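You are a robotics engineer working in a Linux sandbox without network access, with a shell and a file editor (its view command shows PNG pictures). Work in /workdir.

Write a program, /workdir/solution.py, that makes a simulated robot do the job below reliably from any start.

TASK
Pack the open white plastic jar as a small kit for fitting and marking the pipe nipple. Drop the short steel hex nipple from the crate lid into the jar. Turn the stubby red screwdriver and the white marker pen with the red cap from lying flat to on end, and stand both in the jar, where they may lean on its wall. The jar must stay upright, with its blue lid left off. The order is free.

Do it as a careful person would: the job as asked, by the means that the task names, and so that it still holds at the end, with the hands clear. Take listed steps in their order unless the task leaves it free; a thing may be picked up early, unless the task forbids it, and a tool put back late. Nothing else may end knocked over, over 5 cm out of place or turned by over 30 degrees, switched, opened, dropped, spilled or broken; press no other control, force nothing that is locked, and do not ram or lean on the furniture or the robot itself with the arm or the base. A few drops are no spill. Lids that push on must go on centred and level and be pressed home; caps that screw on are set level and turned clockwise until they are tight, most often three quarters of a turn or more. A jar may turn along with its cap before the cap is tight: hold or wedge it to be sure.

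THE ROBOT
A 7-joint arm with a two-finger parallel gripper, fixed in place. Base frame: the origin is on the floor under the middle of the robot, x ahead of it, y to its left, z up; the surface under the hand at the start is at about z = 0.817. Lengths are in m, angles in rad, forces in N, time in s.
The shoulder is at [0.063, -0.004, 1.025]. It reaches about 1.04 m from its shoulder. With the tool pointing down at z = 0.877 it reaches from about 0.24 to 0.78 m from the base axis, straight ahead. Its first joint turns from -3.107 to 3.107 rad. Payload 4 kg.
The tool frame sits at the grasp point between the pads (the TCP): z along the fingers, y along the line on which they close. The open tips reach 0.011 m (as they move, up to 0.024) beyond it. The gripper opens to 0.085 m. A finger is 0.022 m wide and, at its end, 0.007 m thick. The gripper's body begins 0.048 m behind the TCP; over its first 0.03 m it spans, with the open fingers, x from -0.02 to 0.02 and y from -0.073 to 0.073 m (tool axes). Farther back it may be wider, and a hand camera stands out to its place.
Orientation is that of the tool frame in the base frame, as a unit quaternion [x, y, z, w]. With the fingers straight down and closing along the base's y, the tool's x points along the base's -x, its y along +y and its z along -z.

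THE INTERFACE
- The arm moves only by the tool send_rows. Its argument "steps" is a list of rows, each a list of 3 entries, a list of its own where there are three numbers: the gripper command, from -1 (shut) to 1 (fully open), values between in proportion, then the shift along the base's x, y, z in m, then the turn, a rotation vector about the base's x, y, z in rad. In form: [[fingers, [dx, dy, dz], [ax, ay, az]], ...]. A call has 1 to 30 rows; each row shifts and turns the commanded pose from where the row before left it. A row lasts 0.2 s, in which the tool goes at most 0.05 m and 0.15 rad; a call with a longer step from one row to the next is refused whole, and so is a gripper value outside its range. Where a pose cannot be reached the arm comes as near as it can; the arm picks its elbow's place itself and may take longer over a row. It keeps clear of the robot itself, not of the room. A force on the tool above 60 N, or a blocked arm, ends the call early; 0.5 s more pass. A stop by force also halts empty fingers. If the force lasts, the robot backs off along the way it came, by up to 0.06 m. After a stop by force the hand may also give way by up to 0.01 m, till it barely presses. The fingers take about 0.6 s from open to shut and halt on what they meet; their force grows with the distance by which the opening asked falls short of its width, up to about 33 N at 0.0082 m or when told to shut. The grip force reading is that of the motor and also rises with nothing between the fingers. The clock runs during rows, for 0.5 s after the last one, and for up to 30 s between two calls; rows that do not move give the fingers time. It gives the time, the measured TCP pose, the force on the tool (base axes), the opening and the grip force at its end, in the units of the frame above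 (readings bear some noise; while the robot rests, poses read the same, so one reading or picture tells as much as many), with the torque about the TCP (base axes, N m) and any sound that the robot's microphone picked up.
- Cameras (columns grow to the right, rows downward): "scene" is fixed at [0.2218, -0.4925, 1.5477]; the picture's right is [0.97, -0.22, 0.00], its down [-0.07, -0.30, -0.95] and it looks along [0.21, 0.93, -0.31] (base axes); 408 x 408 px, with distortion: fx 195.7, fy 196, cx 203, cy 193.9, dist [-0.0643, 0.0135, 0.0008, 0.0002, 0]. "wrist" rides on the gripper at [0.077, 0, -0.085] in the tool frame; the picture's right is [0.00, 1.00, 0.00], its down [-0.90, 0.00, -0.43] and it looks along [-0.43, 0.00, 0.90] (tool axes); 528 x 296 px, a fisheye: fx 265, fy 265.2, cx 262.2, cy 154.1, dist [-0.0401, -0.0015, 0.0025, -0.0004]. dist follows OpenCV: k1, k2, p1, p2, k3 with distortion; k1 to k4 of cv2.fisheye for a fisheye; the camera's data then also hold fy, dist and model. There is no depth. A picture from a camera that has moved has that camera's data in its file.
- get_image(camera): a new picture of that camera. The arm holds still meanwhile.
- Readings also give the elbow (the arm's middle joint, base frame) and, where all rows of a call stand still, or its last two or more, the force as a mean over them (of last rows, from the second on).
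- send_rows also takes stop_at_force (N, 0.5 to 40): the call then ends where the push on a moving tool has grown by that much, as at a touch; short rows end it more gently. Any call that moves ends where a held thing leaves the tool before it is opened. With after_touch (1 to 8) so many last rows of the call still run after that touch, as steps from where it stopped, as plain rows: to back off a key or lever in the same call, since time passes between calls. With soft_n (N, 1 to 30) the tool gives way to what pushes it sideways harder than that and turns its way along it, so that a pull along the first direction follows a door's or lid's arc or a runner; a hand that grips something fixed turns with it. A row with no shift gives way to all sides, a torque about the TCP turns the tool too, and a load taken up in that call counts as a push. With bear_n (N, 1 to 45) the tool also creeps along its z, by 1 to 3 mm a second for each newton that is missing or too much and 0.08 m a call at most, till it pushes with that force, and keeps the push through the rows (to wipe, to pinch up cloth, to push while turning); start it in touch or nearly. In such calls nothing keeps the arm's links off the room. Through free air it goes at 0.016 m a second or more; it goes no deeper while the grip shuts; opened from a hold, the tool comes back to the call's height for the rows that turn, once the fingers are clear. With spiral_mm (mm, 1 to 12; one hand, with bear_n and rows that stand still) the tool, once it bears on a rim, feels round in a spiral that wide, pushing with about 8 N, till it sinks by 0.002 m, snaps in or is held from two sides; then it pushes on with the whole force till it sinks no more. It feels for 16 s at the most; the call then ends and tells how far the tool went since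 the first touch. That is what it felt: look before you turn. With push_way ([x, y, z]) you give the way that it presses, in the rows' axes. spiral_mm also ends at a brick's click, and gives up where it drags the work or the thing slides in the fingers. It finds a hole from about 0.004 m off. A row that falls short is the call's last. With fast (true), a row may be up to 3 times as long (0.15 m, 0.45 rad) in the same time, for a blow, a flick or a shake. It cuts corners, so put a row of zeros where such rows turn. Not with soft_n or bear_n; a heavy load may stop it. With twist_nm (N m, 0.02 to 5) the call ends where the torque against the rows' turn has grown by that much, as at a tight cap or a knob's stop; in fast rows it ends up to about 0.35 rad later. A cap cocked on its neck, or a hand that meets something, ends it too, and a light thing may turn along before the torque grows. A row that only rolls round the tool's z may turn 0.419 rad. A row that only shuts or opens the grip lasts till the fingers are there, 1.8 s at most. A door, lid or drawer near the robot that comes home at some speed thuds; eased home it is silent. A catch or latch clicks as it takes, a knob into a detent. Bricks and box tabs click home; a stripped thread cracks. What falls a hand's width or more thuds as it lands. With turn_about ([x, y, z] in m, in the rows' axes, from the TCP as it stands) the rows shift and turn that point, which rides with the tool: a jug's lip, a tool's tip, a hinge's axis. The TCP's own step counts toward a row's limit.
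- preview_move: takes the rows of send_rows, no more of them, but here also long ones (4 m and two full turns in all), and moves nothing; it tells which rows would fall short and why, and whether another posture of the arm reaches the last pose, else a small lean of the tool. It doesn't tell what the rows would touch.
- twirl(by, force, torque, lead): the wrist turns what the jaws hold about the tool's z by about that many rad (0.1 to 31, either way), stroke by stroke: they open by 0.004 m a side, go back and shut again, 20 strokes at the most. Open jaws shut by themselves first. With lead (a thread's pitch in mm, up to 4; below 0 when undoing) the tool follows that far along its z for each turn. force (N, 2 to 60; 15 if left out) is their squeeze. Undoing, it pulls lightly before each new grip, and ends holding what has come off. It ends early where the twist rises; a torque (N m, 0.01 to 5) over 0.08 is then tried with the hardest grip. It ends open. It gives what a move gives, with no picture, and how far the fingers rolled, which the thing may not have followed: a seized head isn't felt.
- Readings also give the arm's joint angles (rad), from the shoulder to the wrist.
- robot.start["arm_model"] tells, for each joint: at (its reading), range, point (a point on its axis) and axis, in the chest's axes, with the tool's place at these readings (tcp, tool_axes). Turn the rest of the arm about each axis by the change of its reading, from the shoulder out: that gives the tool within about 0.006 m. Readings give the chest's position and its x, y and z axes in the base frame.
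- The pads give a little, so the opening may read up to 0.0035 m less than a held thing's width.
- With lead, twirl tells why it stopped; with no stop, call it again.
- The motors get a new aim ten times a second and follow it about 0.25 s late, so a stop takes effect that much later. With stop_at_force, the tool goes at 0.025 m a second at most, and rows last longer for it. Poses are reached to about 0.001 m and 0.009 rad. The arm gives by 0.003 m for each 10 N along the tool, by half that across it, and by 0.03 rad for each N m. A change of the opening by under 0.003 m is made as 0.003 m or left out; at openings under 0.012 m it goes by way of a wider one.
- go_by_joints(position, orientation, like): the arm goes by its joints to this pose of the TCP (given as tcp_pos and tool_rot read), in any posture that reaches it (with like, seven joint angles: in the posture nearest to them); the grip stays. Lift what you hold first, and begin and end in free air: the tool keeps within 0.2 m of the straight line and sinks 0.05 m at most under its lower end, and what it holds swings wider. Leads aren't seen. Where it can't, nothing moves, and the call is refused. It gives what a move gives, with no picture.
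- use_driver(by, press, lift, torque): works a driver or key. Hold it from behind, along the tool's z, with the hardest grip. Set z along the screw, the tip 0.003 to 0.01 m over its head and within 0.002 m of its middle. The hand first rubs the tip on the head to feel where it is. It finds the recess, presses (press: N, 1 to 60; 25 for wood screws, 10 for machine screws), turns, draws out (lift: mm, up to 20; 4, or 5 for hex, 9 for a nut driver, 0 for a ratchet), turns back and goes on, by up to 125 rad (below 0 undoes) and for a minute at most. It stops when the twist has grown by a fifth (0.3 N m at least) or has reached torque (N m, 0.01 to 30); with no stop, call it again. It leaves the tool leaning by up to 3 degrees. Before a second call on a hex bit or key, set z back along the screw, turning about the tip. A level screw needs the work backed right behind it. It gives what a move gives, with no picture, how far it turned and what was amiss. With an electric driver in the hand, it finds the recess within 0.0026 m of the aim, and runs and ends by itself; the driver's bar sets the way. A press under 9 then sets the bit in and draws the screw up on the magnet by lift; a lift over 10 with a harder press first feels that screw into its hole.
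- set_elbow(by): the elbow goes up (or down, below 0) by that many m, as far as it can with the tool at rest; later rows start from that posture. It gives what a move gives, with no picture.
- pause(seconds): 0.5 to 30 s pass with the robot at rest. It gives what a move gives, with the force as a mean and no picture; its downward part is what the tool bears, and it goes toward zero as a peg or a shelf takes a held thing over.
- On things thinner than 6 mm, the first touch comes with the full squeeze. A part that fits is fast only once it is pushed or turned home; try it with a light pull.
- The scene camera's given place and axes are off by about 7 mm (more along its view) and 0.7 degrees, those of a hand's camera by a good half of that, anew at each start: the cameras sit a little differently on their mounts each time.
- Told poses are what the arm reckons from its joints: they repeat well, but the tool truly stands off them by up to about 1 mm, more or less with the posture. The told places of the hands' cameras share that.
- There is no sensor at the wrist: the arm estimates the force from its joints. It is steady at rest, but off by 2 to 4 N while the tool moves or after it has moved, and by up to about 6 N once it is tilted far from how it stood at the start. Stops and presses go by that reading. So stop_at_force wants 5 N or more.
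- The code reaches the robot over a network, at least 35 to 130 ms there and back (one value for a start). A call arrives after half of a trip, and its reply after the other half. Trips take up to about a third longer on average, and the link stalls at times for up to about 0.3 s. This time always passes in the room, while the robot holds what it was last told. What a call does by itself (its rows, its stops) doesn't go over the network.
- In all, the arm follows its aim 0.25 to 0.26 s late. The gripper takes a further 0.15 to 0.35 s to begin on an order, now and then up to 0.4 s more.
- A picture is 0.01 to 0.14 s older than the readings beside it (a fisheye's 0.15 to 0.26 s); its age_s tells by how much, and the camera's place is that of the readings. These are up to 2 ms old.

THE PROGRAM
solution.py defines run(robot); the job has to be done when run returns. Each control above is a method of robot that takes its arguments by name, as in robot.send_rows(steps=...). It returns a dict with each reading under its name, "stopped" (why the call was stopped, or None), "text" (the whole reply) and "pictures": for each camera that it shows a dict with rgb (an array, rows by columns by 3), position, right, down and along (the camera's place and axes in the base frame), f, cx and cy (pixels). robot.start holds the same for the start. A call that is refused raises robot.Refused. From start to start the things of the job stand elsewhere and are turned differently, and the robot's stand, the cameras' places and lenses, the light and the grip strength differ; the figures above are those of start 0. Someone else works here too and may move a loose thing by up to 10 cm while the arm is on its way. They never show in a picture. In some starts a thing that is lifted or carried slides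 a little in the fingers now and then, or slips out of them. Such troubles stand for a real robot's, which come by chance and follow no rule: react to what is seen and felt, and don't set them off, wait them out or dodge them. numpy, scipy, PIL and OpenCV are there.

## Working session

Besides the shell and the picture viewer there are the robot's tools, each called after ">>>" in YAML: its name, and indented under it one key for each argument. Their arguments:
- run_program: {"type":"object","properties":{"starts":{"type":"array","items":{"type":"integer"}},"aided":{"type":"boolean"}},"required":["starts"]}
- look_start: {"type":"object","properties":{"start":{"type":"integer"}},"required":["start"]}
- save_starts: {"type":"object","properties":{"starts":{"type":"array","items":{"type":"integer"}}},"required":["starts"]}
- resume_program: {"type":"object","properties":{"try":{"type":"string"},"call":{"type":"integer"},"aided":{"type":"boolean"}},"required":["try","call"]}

Start 0 reads:
time: 0.0
tcp_pos: [0.3187, 0.1999, 1.1832]
tool_rot: [0.001, 1.0, 0.0, 0.001]
contact_force: [0.0, 0.0, 0.0]
torque: [0.0, 0.0, 0.0]
grip_width: 0.0852
grasp_force: 0.1
joint angles: [0.649, 0.038, -0.005, 1.381, 0.002, 1.723, 2.485]
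elbow: [0.0761, 0.0051, 1.4451]
chest position: [-0.0, 0.0, 1.0248]
chest axes: [[1.0, -0.0002, 0.0], [0.0002, 1.0, 0.0], [0.0, 0.0, 1.0]]
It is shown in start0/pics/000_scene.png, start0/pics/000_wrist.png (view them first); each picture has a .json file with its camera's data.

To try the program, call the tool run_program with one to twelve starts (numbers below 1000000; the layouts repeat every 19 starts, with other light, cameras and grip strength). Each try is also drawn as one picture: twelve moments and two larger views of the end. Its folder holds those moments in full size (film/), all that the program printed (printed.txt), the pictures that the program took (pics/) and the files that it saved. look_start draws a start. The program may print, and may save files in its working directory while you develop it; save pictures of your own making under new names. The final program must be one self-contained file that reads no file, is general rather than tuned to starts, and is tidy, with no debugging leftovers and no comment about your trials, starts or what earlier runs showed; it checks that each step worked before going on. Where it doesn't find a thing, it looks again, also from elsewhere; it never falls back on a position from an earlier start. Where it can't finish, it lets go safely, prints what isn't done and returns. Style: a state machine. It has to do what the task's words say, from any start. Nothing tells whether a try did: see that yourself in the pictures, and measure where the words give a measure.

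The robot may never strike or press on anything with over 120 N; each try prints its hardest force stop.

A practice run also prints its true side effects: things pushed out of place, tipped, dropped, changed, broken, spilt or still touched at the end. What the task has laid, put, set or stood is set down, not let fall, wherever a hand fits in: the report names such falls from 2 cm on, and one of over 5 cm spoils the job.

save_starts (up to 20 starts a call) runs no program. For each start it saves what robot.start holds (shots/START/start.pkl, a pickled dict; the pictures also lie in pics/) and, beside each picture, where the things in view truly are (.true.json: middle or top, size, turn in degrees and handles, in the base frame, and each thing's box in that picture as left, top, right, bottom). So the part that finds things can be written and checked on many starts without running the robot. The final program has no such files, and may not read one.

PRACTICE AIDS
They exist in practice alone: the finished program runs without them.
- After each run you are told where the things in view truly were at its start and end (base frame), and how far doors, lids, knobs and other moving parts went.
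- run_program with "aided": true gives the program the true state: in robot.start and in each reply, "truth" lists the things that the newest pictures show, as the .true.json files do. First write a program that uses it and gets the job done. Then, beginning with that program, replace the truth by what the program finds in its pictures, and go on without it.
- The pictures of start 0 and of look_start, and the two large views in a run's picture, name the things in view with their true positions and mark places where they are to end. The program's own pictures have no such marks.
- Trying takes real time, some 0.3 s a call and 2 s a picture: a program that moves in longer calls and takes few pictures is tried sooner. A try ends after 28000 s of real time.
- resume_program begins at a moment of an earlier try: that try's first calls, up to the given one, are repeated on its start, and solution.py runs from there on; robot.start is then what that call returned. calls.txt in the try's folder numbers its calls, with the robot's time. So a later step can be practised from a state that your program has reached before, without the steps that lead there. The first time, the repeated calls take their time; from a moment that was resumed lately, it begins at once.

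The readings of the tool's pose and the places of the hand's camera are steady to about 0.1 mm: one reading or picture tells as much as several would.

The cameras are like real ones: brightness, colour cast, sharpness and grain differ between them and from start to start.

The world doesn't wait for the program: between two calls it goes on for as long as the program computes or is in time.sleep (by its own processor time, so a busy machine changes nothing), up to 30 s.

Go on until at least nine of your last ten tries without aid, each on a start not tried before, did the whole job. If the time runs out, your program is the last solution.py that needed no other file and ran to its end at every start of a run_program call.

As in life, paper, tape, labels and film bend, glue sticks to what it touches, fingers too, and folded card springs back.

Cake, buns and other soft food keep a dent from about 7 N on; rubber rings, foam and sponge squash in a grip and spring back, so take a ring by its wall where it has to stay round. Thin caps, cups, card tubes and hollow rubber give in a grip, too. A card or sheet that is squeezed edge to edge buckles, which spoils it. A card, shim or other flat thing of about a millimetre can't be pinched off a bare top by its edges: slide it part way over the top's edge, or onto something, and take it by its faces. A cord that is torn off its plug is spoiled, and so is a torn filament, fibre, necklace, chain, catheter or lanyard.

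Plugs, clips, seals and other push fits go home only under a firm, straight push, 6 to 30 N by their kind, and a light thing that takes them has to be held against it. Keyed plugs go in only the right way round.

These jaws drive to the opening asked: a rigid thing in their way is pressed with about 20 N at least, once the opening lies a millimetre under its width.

```bash
cd /workdir; ls -laR . | head -50; cat start0/pics/*.json; nproc; free -g; python3 -c "import numpy, scipy, cv2, PIL; print(numpy.__version__, scipy.__version__, cv2.__version__)"; pip list 2>/dev/null
```

```text
.:
total 16
drwxr-xr-x  4 agent agent 4096 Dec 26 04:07 .
drwxr-xr-x 22 root  root  4096 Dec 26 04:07 ..
drwxr-xr-x  2 agent agent 4096 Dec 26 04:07 pics
drwxr-xr-x  3 agent agent 4096 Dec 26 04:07 start0

./pics:
total 8
drwxr-xr-x 2 agent agent 4096 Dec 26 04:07 .
drwxr-xr-x 4 agent agent 4096 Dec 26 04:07 ..

./start0:
total 12
drwxr-xr-x 3 agent agent 4096 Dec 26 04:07 .
drwxr-xr-x 4 agent agent 4096 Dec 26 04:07 ..
drwxr-xr-x 2 agent agent 4096 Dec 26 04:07 pics

./start0/pics:
total 512
drwxr-xr-x 2 agent agent   4096 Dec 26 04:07 .
drwxr-xr-x 3 agent agent   4096 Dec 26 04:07 ..
-rw-r--r-- 1 agent agent    276 Jan  1  1970 000_scene.json
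-rw-r--r-- 1 agent agent 257502 Jan  1  1970 000_scene.png
-rw-r--r-- 1 agent agent    273 Jan  1  1970 000_wrist.json
-rw-r--r-- 1 agent agent 248481 Jan  1  1970 000_wrist.png
{"position": [0.2218, -0.4925, 1.5477], "right": [0.9745, -0.2243, 0.0], "down": [-0.0693, -0.3011, -0.9511], "along": [0.2134, 0.9268, -0.309], "f": 195.7, "cx": 203.0, "cy": 193.9, "fy": 196.0, "dist": [-0.0643, 0.0135, 0.0008, 0.0002, 0], "model": "radial", "age_s": 0.025}{"position": [0.2414, 0.1987, 1.2682], "right": [0.0012, 1.0, -0.0017], "down": [0.902, -0.0004, 0.4318], "along": [0.4318, -0.0021, -0.902], "f": 265.0, "cx": 262.2, "cy": 154.1, "fy": 265.2, "dist": [-0.0401, -0.0015, 0.0025, -0.0004], "model": "fisheye", "age_s": 0.186}2
               total        used        free      shared  buff/cache   available
Mem:               3           0           3           0           0           3
Swap:              0           0           0
2.3.5 1.16.1 4.12.0
```

View /workdir/start0/pics/000_scene.png

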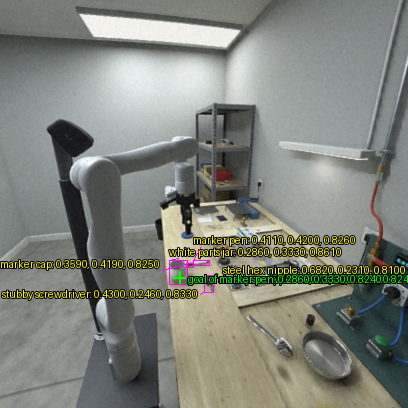

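View /workdir/start0/pics/000_wrist.png

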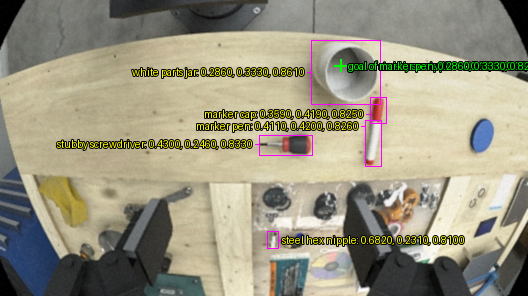

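>>> save_starts:
  starts: [0,1,2,3,4,5,6,7,8,9,10,11,12,13,14,15,16,17,18]

```text
shots/0: start.pkl, pics/000_scene.true.json, pics/000_wrist.true.json
shots/1: start.pkl, pics/000_scene.true.json, pics/000_wrist.true.json
shots/2: start.pkl, pics/000_scene.true.json, pics/000_wrist.true.json
shots/3: start.pkl, pics/000_scene.true.json, pics/000_wrist.true.json
shots/4: start.pkl, pics/000_scene.true.json, pics/000_wrist.true.json
shots/5: start.pkl, pics/000_scene.true.json, pics/000_wrist.true.json
shots/6: start.pkl, pics/000_scene.true.json, pics/000_wrist.true.json
shots/7: start.pkl, pics/000_scene.true.json, pics/000_wrist.true.json
shots/8: start.pkl, pics/000_scene.true.json, pics/000_wrist.true.json
shots/9: start.pkl, pics/000_scene.true.json, pics/000_wrist.true.json
shots/10: start.pkl, pics/000_scene.true.json, pics/000_wrist.true.json
shots/11: start.pkl, pics/000_scene.true.json, pics/000_wrist.true.json
shots/12: start.pkl, pics/000_scene.true.json, pics/000_wrist.true.json
shots/13: start.pkl, pics/000_scene.true.json, pics/000_wrist.true.json
shots/14: start.pkl, pics/000_scene.true.json, pics/000_wrist.true.json
shots/15: start.pkl, pics/000_scene.true.json, pics/000_wrist.true.json
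shots/16: start.pkl, pics/000_scene.true.json, pics/000_wrist.true.json
shots/17: start.pkl, pics/000_scene.true.json, pics/000_wrist.true.json
shots/18: start.pkl, pics/000_scene.true.json, pics/000_wrist.true.json
```

>>> look_start:
  start: 1

```text
time: 0.0
tcp_pos: [0.3491, 0.1412, 1.1439]
tool_rot: [0.001, 1.0, 0.0, 0.001]
contact_force: [0.0, 0.0, 0.0]
torque: [0.0, 0.0, 0.0]
grip_width: 0.0853
grasp_force: 0.1
joint angles: [0.262, 0.023, -0.194, 1.524, 0.005, 1.595, 2.686]
elbow: [0.069, -0.003, 1.445]
chest position: [-0.0, 0.0001, 1.025]
chest axes: [[1.0, 0.0, 0.0], [0.0, 1.0, 0.0], [0.0, 0.0, 1.0]]
pictures: runs/002_start1/pics/000_scene.png, runs/002_start1/pics/000_wrist.png
```

```bash
cd /workdir; ls -R shots/0 runs; cat shots/0/pics/*.true.json; python3 -c "
import pickle
d=pickle.load(open('shots/0/start.pkl','rb'))
for k,v in d.items():
    if k=='pictures':
        for c,p in v.items():
            print(c,{a:(b if a!='rgb' else b.shape) for a,b in p.items()})
    else: print(k,repr(v))
"
```

```text
runs:
002_start1

runs/002_start1:
pics

runs/002_start1/pics:
000_scene.json
000_scene.png
000_wrist.json
000_wrist.png

shots/0:
pics
start.pkl

shots/0/pics:
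000_scene.json
000_scene.png
000_scene.true.json
000_wrist.json
000_wrist.png
000_wrist.true.json
{"time_s": 0.0, "things": [{"name": "steel hex nipple", "centre": [0.682, 0.231, 0.81], "size": [0.024, 0.021, 0.037], "yaw": 88.0, "tilt": 90, "foot_top_z": [0.8, 0.821], "box": [253, 277, 261, 283]}, {"name": "white parts jar", "centre": [0.286, 0.333, 0.861], "size": [0.088, 0.088, 0.088], "yaw": -153.0, "tilt": 0, "foot_top_z": [0.817, 0.905], "box": [169, 260, 187, 284]}, {"name": "stubby screwdriver", "centre": [0.43, 0.246, 0.833], "size": [0.095, 0.036, 0.033], "yaw": -86.0, "tilt": 0, "foot_top_z": [0.817, 0.85], "handles": [[0.428, 0.272, 0.833]], "box": [204, 275, 213, 292]}, {"name": "marker pen", "centre": [0.411, 0.42, 0.826], "size": [0.018, 0.018, 0.123], "yaw": -90.0, "tilt": 90, "foot_top_z": [0.815, 0.836], "box": [193, 260, 209, 265]}, {"name": "marker cap", "centre": [0.359, 0.419, 0.825], "size": [0.02, 0.018, 0.043], "yaw": -90.0, "tilt": 90, "foot_top_z": [0.814, 0.837], "box": [186, 263, 193, 267]}]}{"time_s": 0.0, "things": [{"name": "steel hex nipple", "centre": [0.682, 0.231, 0.81], "size": [0.024, 0.021, 0.037], "yaw": 88.0, "tilt": 90, "foot_top_z": [0.8, 0.821], "box": [267, 231, 278, 248]}, {"name": "white parts jar", "centre": [0.286, 0.333, 0.861], "size": [0.088, 0.088, 0.088], "yaw": -153.0, "tilt": 0, "foot_top_z": [0.817, 0.905], "box": [311, 40, 380, 104]}, {"name": "stubby screwdriver", "centre": [0.43, 0.246, 0.833], "size": [0.095, 0.036, 0.033], "yaw": -86.0, "tilt": 0, "foot_top_z": [0.817, 0.85], "handles": [[0.428, 0.272, 0.833]], "box": [259, 135, 312, 155]}, {"name": "marker pen", "centre": [0.411, 0.42, 0.826], "size": [0.018, 0.018, 0.123], "yaw": -90.0, "tilt": 90, "foot_top_z": [0.815, 0.836], "box": [365, 120, 381, 166]},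 {"name": "marker cap", "centre": [0.359, 0.419, 0.825], "size": [0.02, 0.018, 0.043], "yaw": -90.0, "tilt": 90, "foot_top_z": [0.814, 0.837], "box": [370, 97, 386, 123]}]}stopped None
text 'time: 0.0\ntcp_pos: [0.3187, 0.1999, 1.1832]\ntool_rot: [0.001, 1.0, 0.0, 0.001]\ncontact_force: [0.0, 0.0, 0.0]\ntorque: [0.0, 0.0, 0.0]\ngrip_width: 0.0852\ngrasp_force: 0.1\njoint angles: [0.649, 0.038, -0.005, 1.381, 0.002, 1.723, 2.485]\nelbow: [0.0761, 0.0051, 1.4451]\nchest position: [-0.0, 0.0, 1.0248]\nchest axes: [[1.0, -0.0002, 0.0], [0.0002, 1.0, 0.0], [0.0, 0.0, 1.0]]'
time 0.0
tcp_pos [0.3187, 0.1999, 1.1832]
tool_rot [0.001, 1.0, 0.0, 0.001]
contact_force [0.0, 0.0, 0.0]
torque [0.0, 0.0, 0.0]
grip_width 0.0852
grasp_force 0.1
joint angles [0.649, 0.038, -0.005, 1.381, 0.002, 1.723, 2.485]
elbow [0.0761, 0.0051, 1.4451]
chest position [-0.0, 0.0, 1.0248]
chest axes [[1.0, -0.0002, 0.0], [0.0002, 1.0, 0.0], [0.0, 0.0, 1.0]]
scene {'position': array([ 0.2218, -0.4925,  1.5477]), 'right': array([ 0.9745, -0.2243,  0.    ]), 'down': array([-0.0693, -0.3011, -0.9511]), 'along': array([ 0.2134,  0.9268, -0.309 ]), 'f': 195.7, 'cx': 203.0, 'cy': 193.9, 'fy': 196.0, 'dist': array([-0.0643,  0.0135,  0.0008,  0.0002,  0.    ]), 'model': 'radial', 'age_s': 0.025, 'rgb': (408, 408, 3)}
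wrist {'position': array([0.2414, 0.1987, 1.2682]), 'right': array([ 0.0012,  1.    , -0.0017]), 'down': array([ 9.020e-01, -4.000e-04,  4.318e-01]), 'along': array([ 0.4318, -0.0021, -0.902 ]), 'f': 265.0, 'cx': 262.2, 'cy': 154.1, 'fy': 265.2, 'dist': array([-0.0401, -0.0015,  0.0025, -0.0004]), 'model': 'fisheye', 'age_s': 0.186, 'rgb': (296, 528, 3)}
arm_model {'at': [0.64909, 0.03805, -0.00576, 1.38108, 0.0014, 1.72194, 2.4857], 'range': [[-3.05433, 3.05433], [-2.19911, 2.19911], [-3.05433, 3.05433], [0.03491, 2.53073], [-3.05433, 3.05433], [-2.04204, 2.04204], [-3.05433, 3.05433]], 'point': [[0.06, 0.0, -0.1284], [0.0632, -0.0043, 0.0], [0.0735, -0.0045, 0.2102], [0.0759, 0.0054, 0.4205], [0.2355, 0.1359, 0.452], [0.3184, 0.1998, 0.468], [0.3185, 0.1999, 0.3005]], 'axis': [[0.0, 0.0, 1.0], [-0.6045, 0.7966, 0.0], [-0.0302, -0.023, -0.9993], [-0.609, 0.7931, 0.0002], [-0.784, -0.602, -0.1511], [-0.6089, 0.7933, -0.0011], [-0.0011, 0.0005, 1.0]], 'slides': [False, False, False, False, False, False, False], 'tcp': [0.3187, 0.1998, 0.1585], 'tool_axes': [[-1.0, 0.0012, -0.0011], [0.0012, 1.0, -0.0005], [0.0011, -0.0005, -1.0]]}
```

```bash
cd /workdir; mkdir -p tmp; python3 -c "
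import pickle, numpy as np, cv2
ims=[]
for s in range(19):
    d=pickle.load(open(f'shots/{s}/start.pkl','rb'))
    im=d['pictures']['wrist']['rgb'].copy()
    cv2.putText(im,str(s),(5,20),0,0.7,(255,255,0),2)
    ims.append(im)
    print(s,d['tcp_pos'],d['tool_rot'],im.shape,d['pictures']['scene']['position'])
ims.append(np.zeros_like(ims[0]))
ims.append(np.zeros_like(ims[0]))
for k,r in enumerate([(0,12),(12,21)]):
    sub=ims[r[0]:r[1]]
    g=np.vstack([np.hstack(sub[i:i+3]) for i in range(0,len(sub),3)])
    cv2.imwrite(f'tmp/w{k}.png',g[:,:,::-1])
"
```

```text
0 [0.3187, 0.1999, 1.1832] [0.001, 1.0, 0.0, 0.001] (296, 528, 3) [ 0.2218 -0.4925  1.5477]
1 [0.3491, 0.1412, 1.1439] [0.001, 1.0, 0.0, 0.001] (296, 528, 3) [ 0.3994 -0.4927  1.5466]
2 [0.232, 0.3683, 1.1164] [-0.001, 1.0, 0.001, 0.0] (296, 528, 3) [ 0.4002 -0.4934  1.3854]
3 [0.3046, 0.2209, 1.2076] [0.001, 1.0, -0.001, 0.0] (296, 528, 3) [0.0562 0.4985 1.385 ]
4 [0.2144, 0.3092, 1.1758] [0.0, 1.0, 0.0, 0.0] (296, 528, 3) [0.0534 0.6446 1.3851]
5 [0.3488, 0.1406, 1.1985] [0.0, 1.0, 0.0, 0.0] (296, 528, 3) [ 0.2235 -0.6446  1.5452]
6 [0.1555, -0.3433, 1.121] [0.001, 1.0, -0.002, 0.0] (296, 528, 3) [0.397  0.6425 1.5452]
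7 [0.3025, 0.2233, 1.1863] [0.001, 1.0, 0.0, 0.0] (296, 528, 3) [ 0.4017 -0.6428  1.3867]
8 [0.3971, 0.2313, 1.1625] [0.0, 1.0, 0.0, 0.0] (296, 528, 3) [0.0573 0.6461 1.5372]
9 [0.3761, 0.0178, 1.1963] [0.0, 1.0, 0.0, 0.001] (296, 528, 3) [0.055  0.646  1.5451]
10 [0.3063, 0.2183, 1.2151] [0.0, 1.0, 0.0, 0.0] (296, 528, 3) [ 0.2205 -0.6428  1.5464]
11 [0.4278, 0.2339, 1.1244] [0.001, 1.0, 0.0, 0.001] (296, 528, 3) [0.2199 0.4973 1.5425]
12 [0.2038, 0.3162, 1.1866] [0.0, 1.0, 0.0, 0.0] (296, 528, 3) [0.398  0.4955 1.3837]
13 [0.2463, 0.2843, 1.1312] [0.0, 1.0, 0.0, 0.0] (296, 528, 3) [0.3993 0.4945 1.3841]
14 [0.437, 0.1427, 1.1287] [0.001, 1.0, 0.0, -0.001] (296, 528, 3) [ 0.2226 -0.4943  1.385 ]
15 [0.408, 0.2118, 1.096] [0.0, 1.0, 0.0, 0.0] (296, 528, 3) [ 0.3979 -0.4938  1.5452]
16 [0.173, 0.3339, 1.1946] [0.0, 1.0, 0.0, 0.0] (296, 528, 3) [ 0.399  -0.4941  1.5446]
17 [0.3847, 0.2524, 1.1342] [-0.001, 1.0, 0.0, 0.0] (296, 528, 3) [ 0.3995 -0.6436  1.3853]
18 [0.4486, -0.0991, 1.0953] [0.0, 1.0, 0.001, -0.002] (296, 528, 3) [0.0535 0.4959 1.5441]
```

View /workdir/tmp/w0.png

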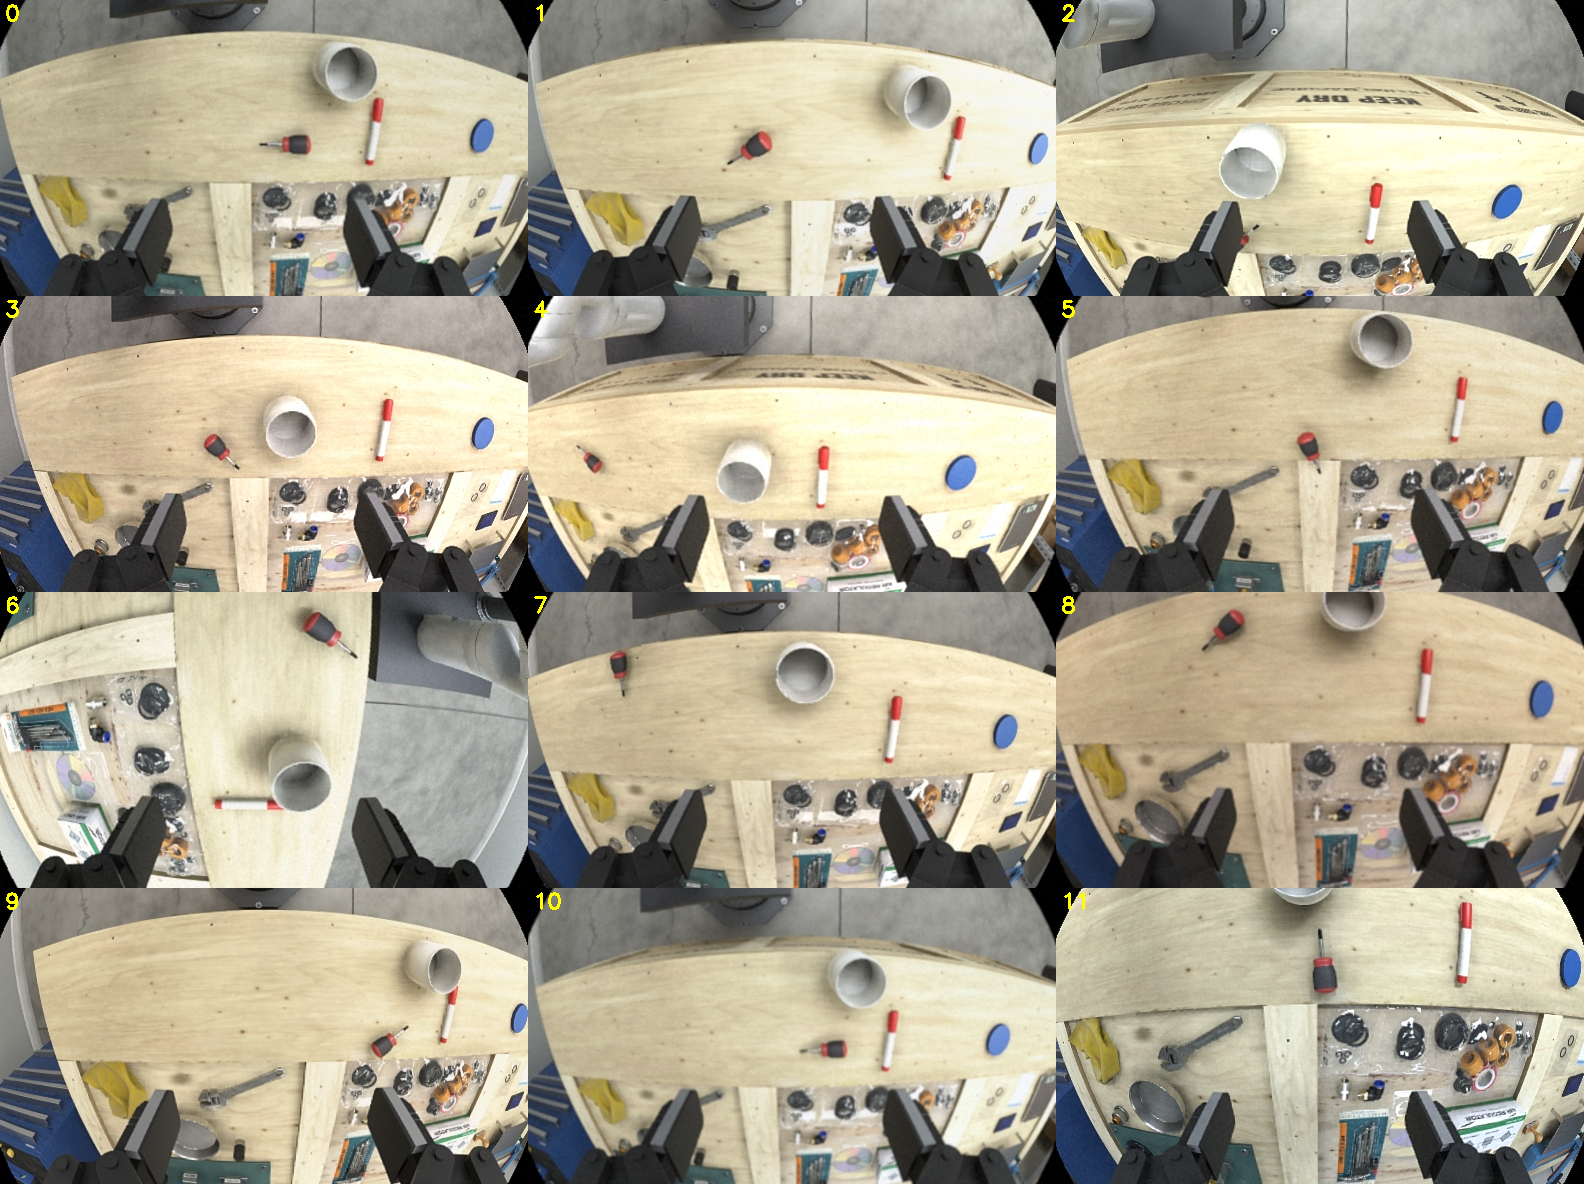

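View /workdir/tmp/w1.png

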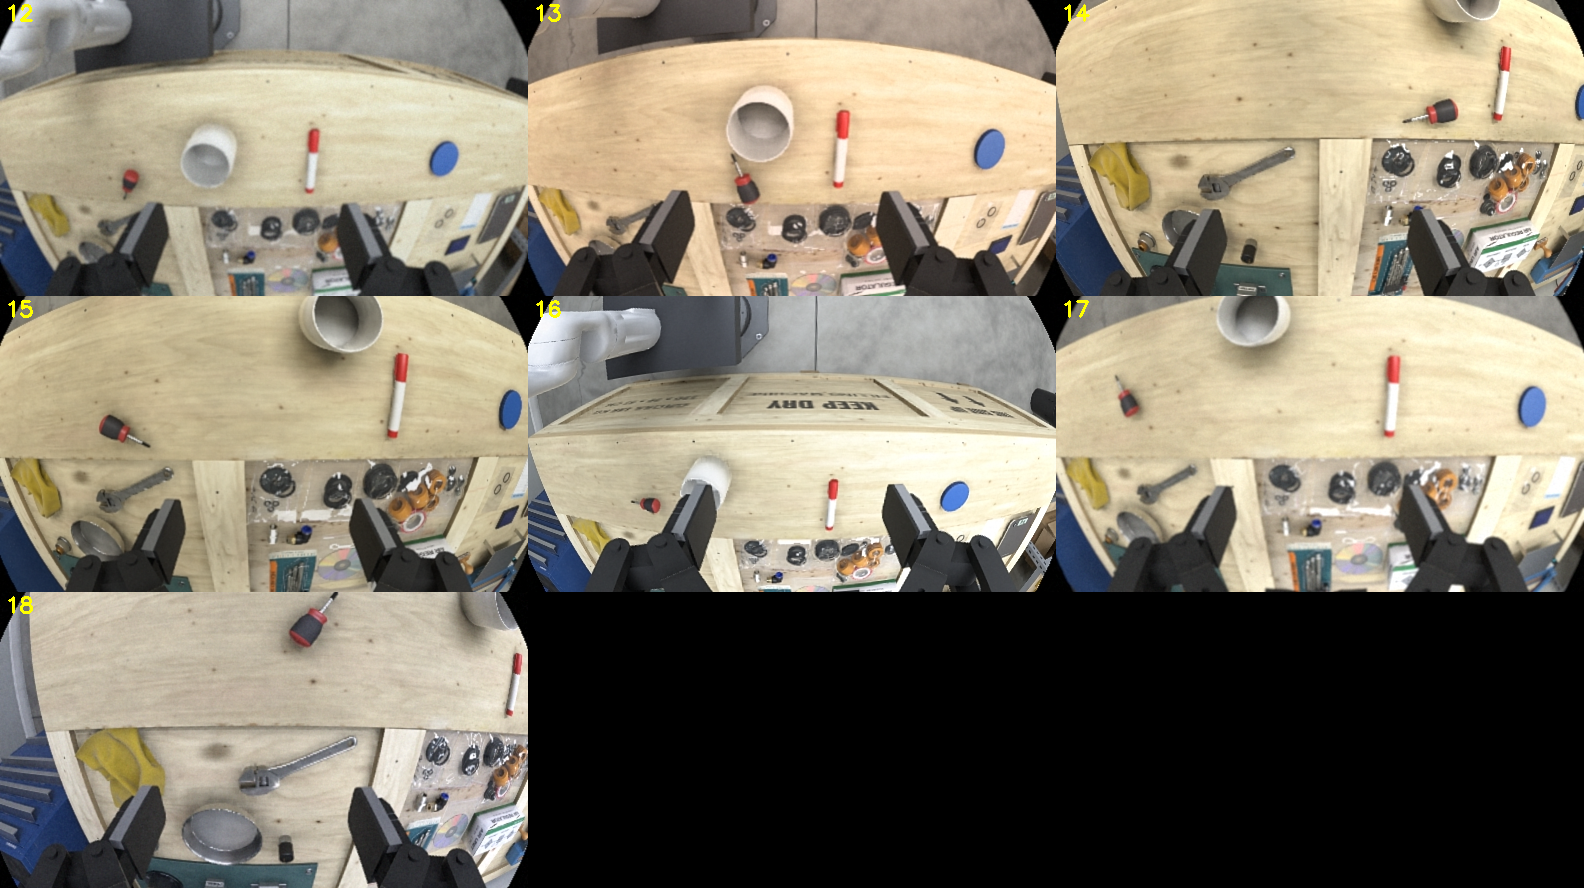

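```bash
cd /workdir; python3 -c "
import json
for s in range(19):
    T={}
    for c in ('scene','wrist'):
        for t in json.load(open(f'shots/{s}/pics/000_{c}.true.json'))['things']:
            T.setdefault(t['name'],dict(t,cams=''))['cams']+=c[0]
    print(s)
    for n,t in T.items(): print('   ',n,t['centre'],t['size'],t['yaw'],t['tilt'],t['foot_top_z'],t.get('handles',''),t['cams'])
"
```

```text
0
    steel hex nipple [0.682, 0.231, 0.81] [0.024, 0.021, 0.037] 88.0 90 [0.8, 0.821]  sw
    white parts jar [0.286, 0.333, 0.861] [0.088, 0.088, 0.088] -153.0 0 [0.817, 0.905]  sw
    stubby screwdriver [0.43, 0.246, 0.833] [0.095, 0.036, 0.033] -86.0 0 [0.817, 0.85] [[0.428, 0.272, 0.833]] sw
    marker pen [0.411, 0.42, 0.826] [0.018, 0.018, 0.123] -90.0 90 [0.815, 0.836]  sw
    marker cap [0.359, 0.419, 0.825] [0.02, 0.018, 0.043] -90.0 90 [0.814, 0.837]  sw
1
    steel hex nipple [0.732, 0.282, 0.81] [0.024, 0.021, 0.037] 88.0 90 [0.8, 0.821]  sw
    white parts jar [0.348, 0.34, 0.861] [0.088, 0.088, 0.088] 111.0 0 [0.817, 0.905]  sw
    stubby screwdriver [0.46, 0.072, 0.833] [0.095, 0.036, 0.033] -55.0 0 [0.817, 0.85] [[0.445, 0.093, 0.833]] sw
    marker pen [0.461, 0.47, 0.826] [0.018, 0.018, 0.123] -90.0 90 [0.815, 0.836]  sw
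2
    steel hex nipple [0.732, 0.281, 0.81] [0.024, 0.021, 0.037] 88.0 90 [0.8, 0.821]  sw
    white parts jar [0.321, 0.272, 0.861] [0.088, 0.088, 0.088] 75.0 0 [0.817, 0.905]  sw
    stubby screwdriver [0.509, 0.218, 0.833] [0.095, 0.036, 0.033] 131.0 0 [0.817, 0.85] [[0.526, 0.198, 0.833]] sw
    marker pen [0.461, 0.47, 0.826] [0.018, 0.018, 0.123] -90.0 90 [0.815, 0.836]  sw
    marker cap [0.409, 0.469, 0.825] [0.02, 0.018, 0.043] -90.0 90 [0.814, 0.837]  sw
3
    steel hex nipple [0.682, 0.281, 0.81] [0.024, 0.021, 0.037] 88.0 90 [0.8, 0.821]  sw
    white parts jar [0.384, 0.264, 0.861] [0.088, 0.088, 0.088] 14.0 0 [0.817, 0.905]  sw
    stubby screwdriver [0.456, 0.142, 0.833] [0.095, 0.036, 0.033] 39.0 0 [0.817, 0.85] [[0.436, 0.126, 0.833]] sw
    marker pen [0.411, 0.47, 0.826] [0.018, 0.018, 0.123] -90.0 90 [0.815, 0.836]  sw
4
    steel hex nipple [0.682, 0.181, 0.81] [0.024, 0.021, 0.037] 88.0 90 [0.8, 0.821]  sw
    white parts jar [0.365, 0.227, 0.861] [0.088, 0.088, 0.088] -97.0 0 [0.817, 0.905]  sw
    stubby screwdriver [0.362, -0.182, 0.833] [0.095, 0.036, 0.033] -127.0 0 [0.817, 0.85] [[0.378, -0.161, 0.833]] sw
    marker pen [0.411, 0.37, 0.826] [0.018, 0.018, 0.123] -90.0 90 [0.815, 0.836]  sw
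    marker cap [0.359, 0.369, 0.825] [0.02, 0.018, 0.043] -90.0 90 [0.814, 0.837]  sw
5
    steel hex nipple [0.682, 0.231, 0.81] [0.024, 0.021, 0.037] 88.0 90 [0.8, 0.821]  sw
    white parts jar [0.282, 0.236, 0.861] [0.088, 0.088, 0.088] -13.0 0 [0.817, 0.905]  sw
    stubby screwdriver [0.501, 0.128, 0.833] [0.095, 0.036, 0.033] 19.0 0 [0.817, 0.85] [[0.476, 0.12, 0.833]] sw
    marker pen [0.411, 0.42, 0.826] [0.018, 0.018, 0.123] -90.0 90 [0.815, 0.836]  sw
6
    steel hex nipple [0.181, -0.632, 0.81] [0.024, 0.021, 0.037] -2.0 90 [0.8, 0.821]  sw
    white parts jar [0.282, -0.286, 0.861] [0.088, 0.088, 0.088] -95.0 0 [0.817, 0.905]  sw
    stubby screwdriver [0.089, -0.242, 0.833] [0.095, 0.036, 0.033] 57.0 0 [0.817, 0.85] [[0.075, -0.264, 0.833]] sw
    marker pen [0.37, -0.361, 0.826] [0.018, 0.018, 0.123] 180.0 90 [0.815, 0.836]  sw
    53 mm O-ring [0.182, -0.516, 0.804] [0.053, 0.052, 0.004] 180.0 0 [0.801, 0.806]  sw
    45 mm O-ring [0.196, -0.525, 0.808] [0.045, 0.044, 0.005] 180.0 0 [0.806, 0.811]  sw
    flat flange gasket [0.185, -0.517, 0.801] [0.055, 0.052, 0.001] 180.0 0 [0.8, 0.801]  sw
    marker cap [0.369, -0.309, 0.825] [0.02, 0.018, 0.043] 180.0 90 [0.814, 0.837]  sw
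    9 x 16 x 3.5 mm stem seal [0.191, -0.522, 0.803] [0.016, 0.015, 0.004] 180.0 0 [0.801, 0.805]  swTraceback (most recent call last):
  File "<string>", line 9, in <module>
    for n,t in T.items(): print('   ',n,t['centre'],t['size'],t['yaw'],t['tilt'],t['foot_top_z'],t.get('handles',''),t['cams'])
                                                    ~^^^^^^^^
KeyError: 'size'
```

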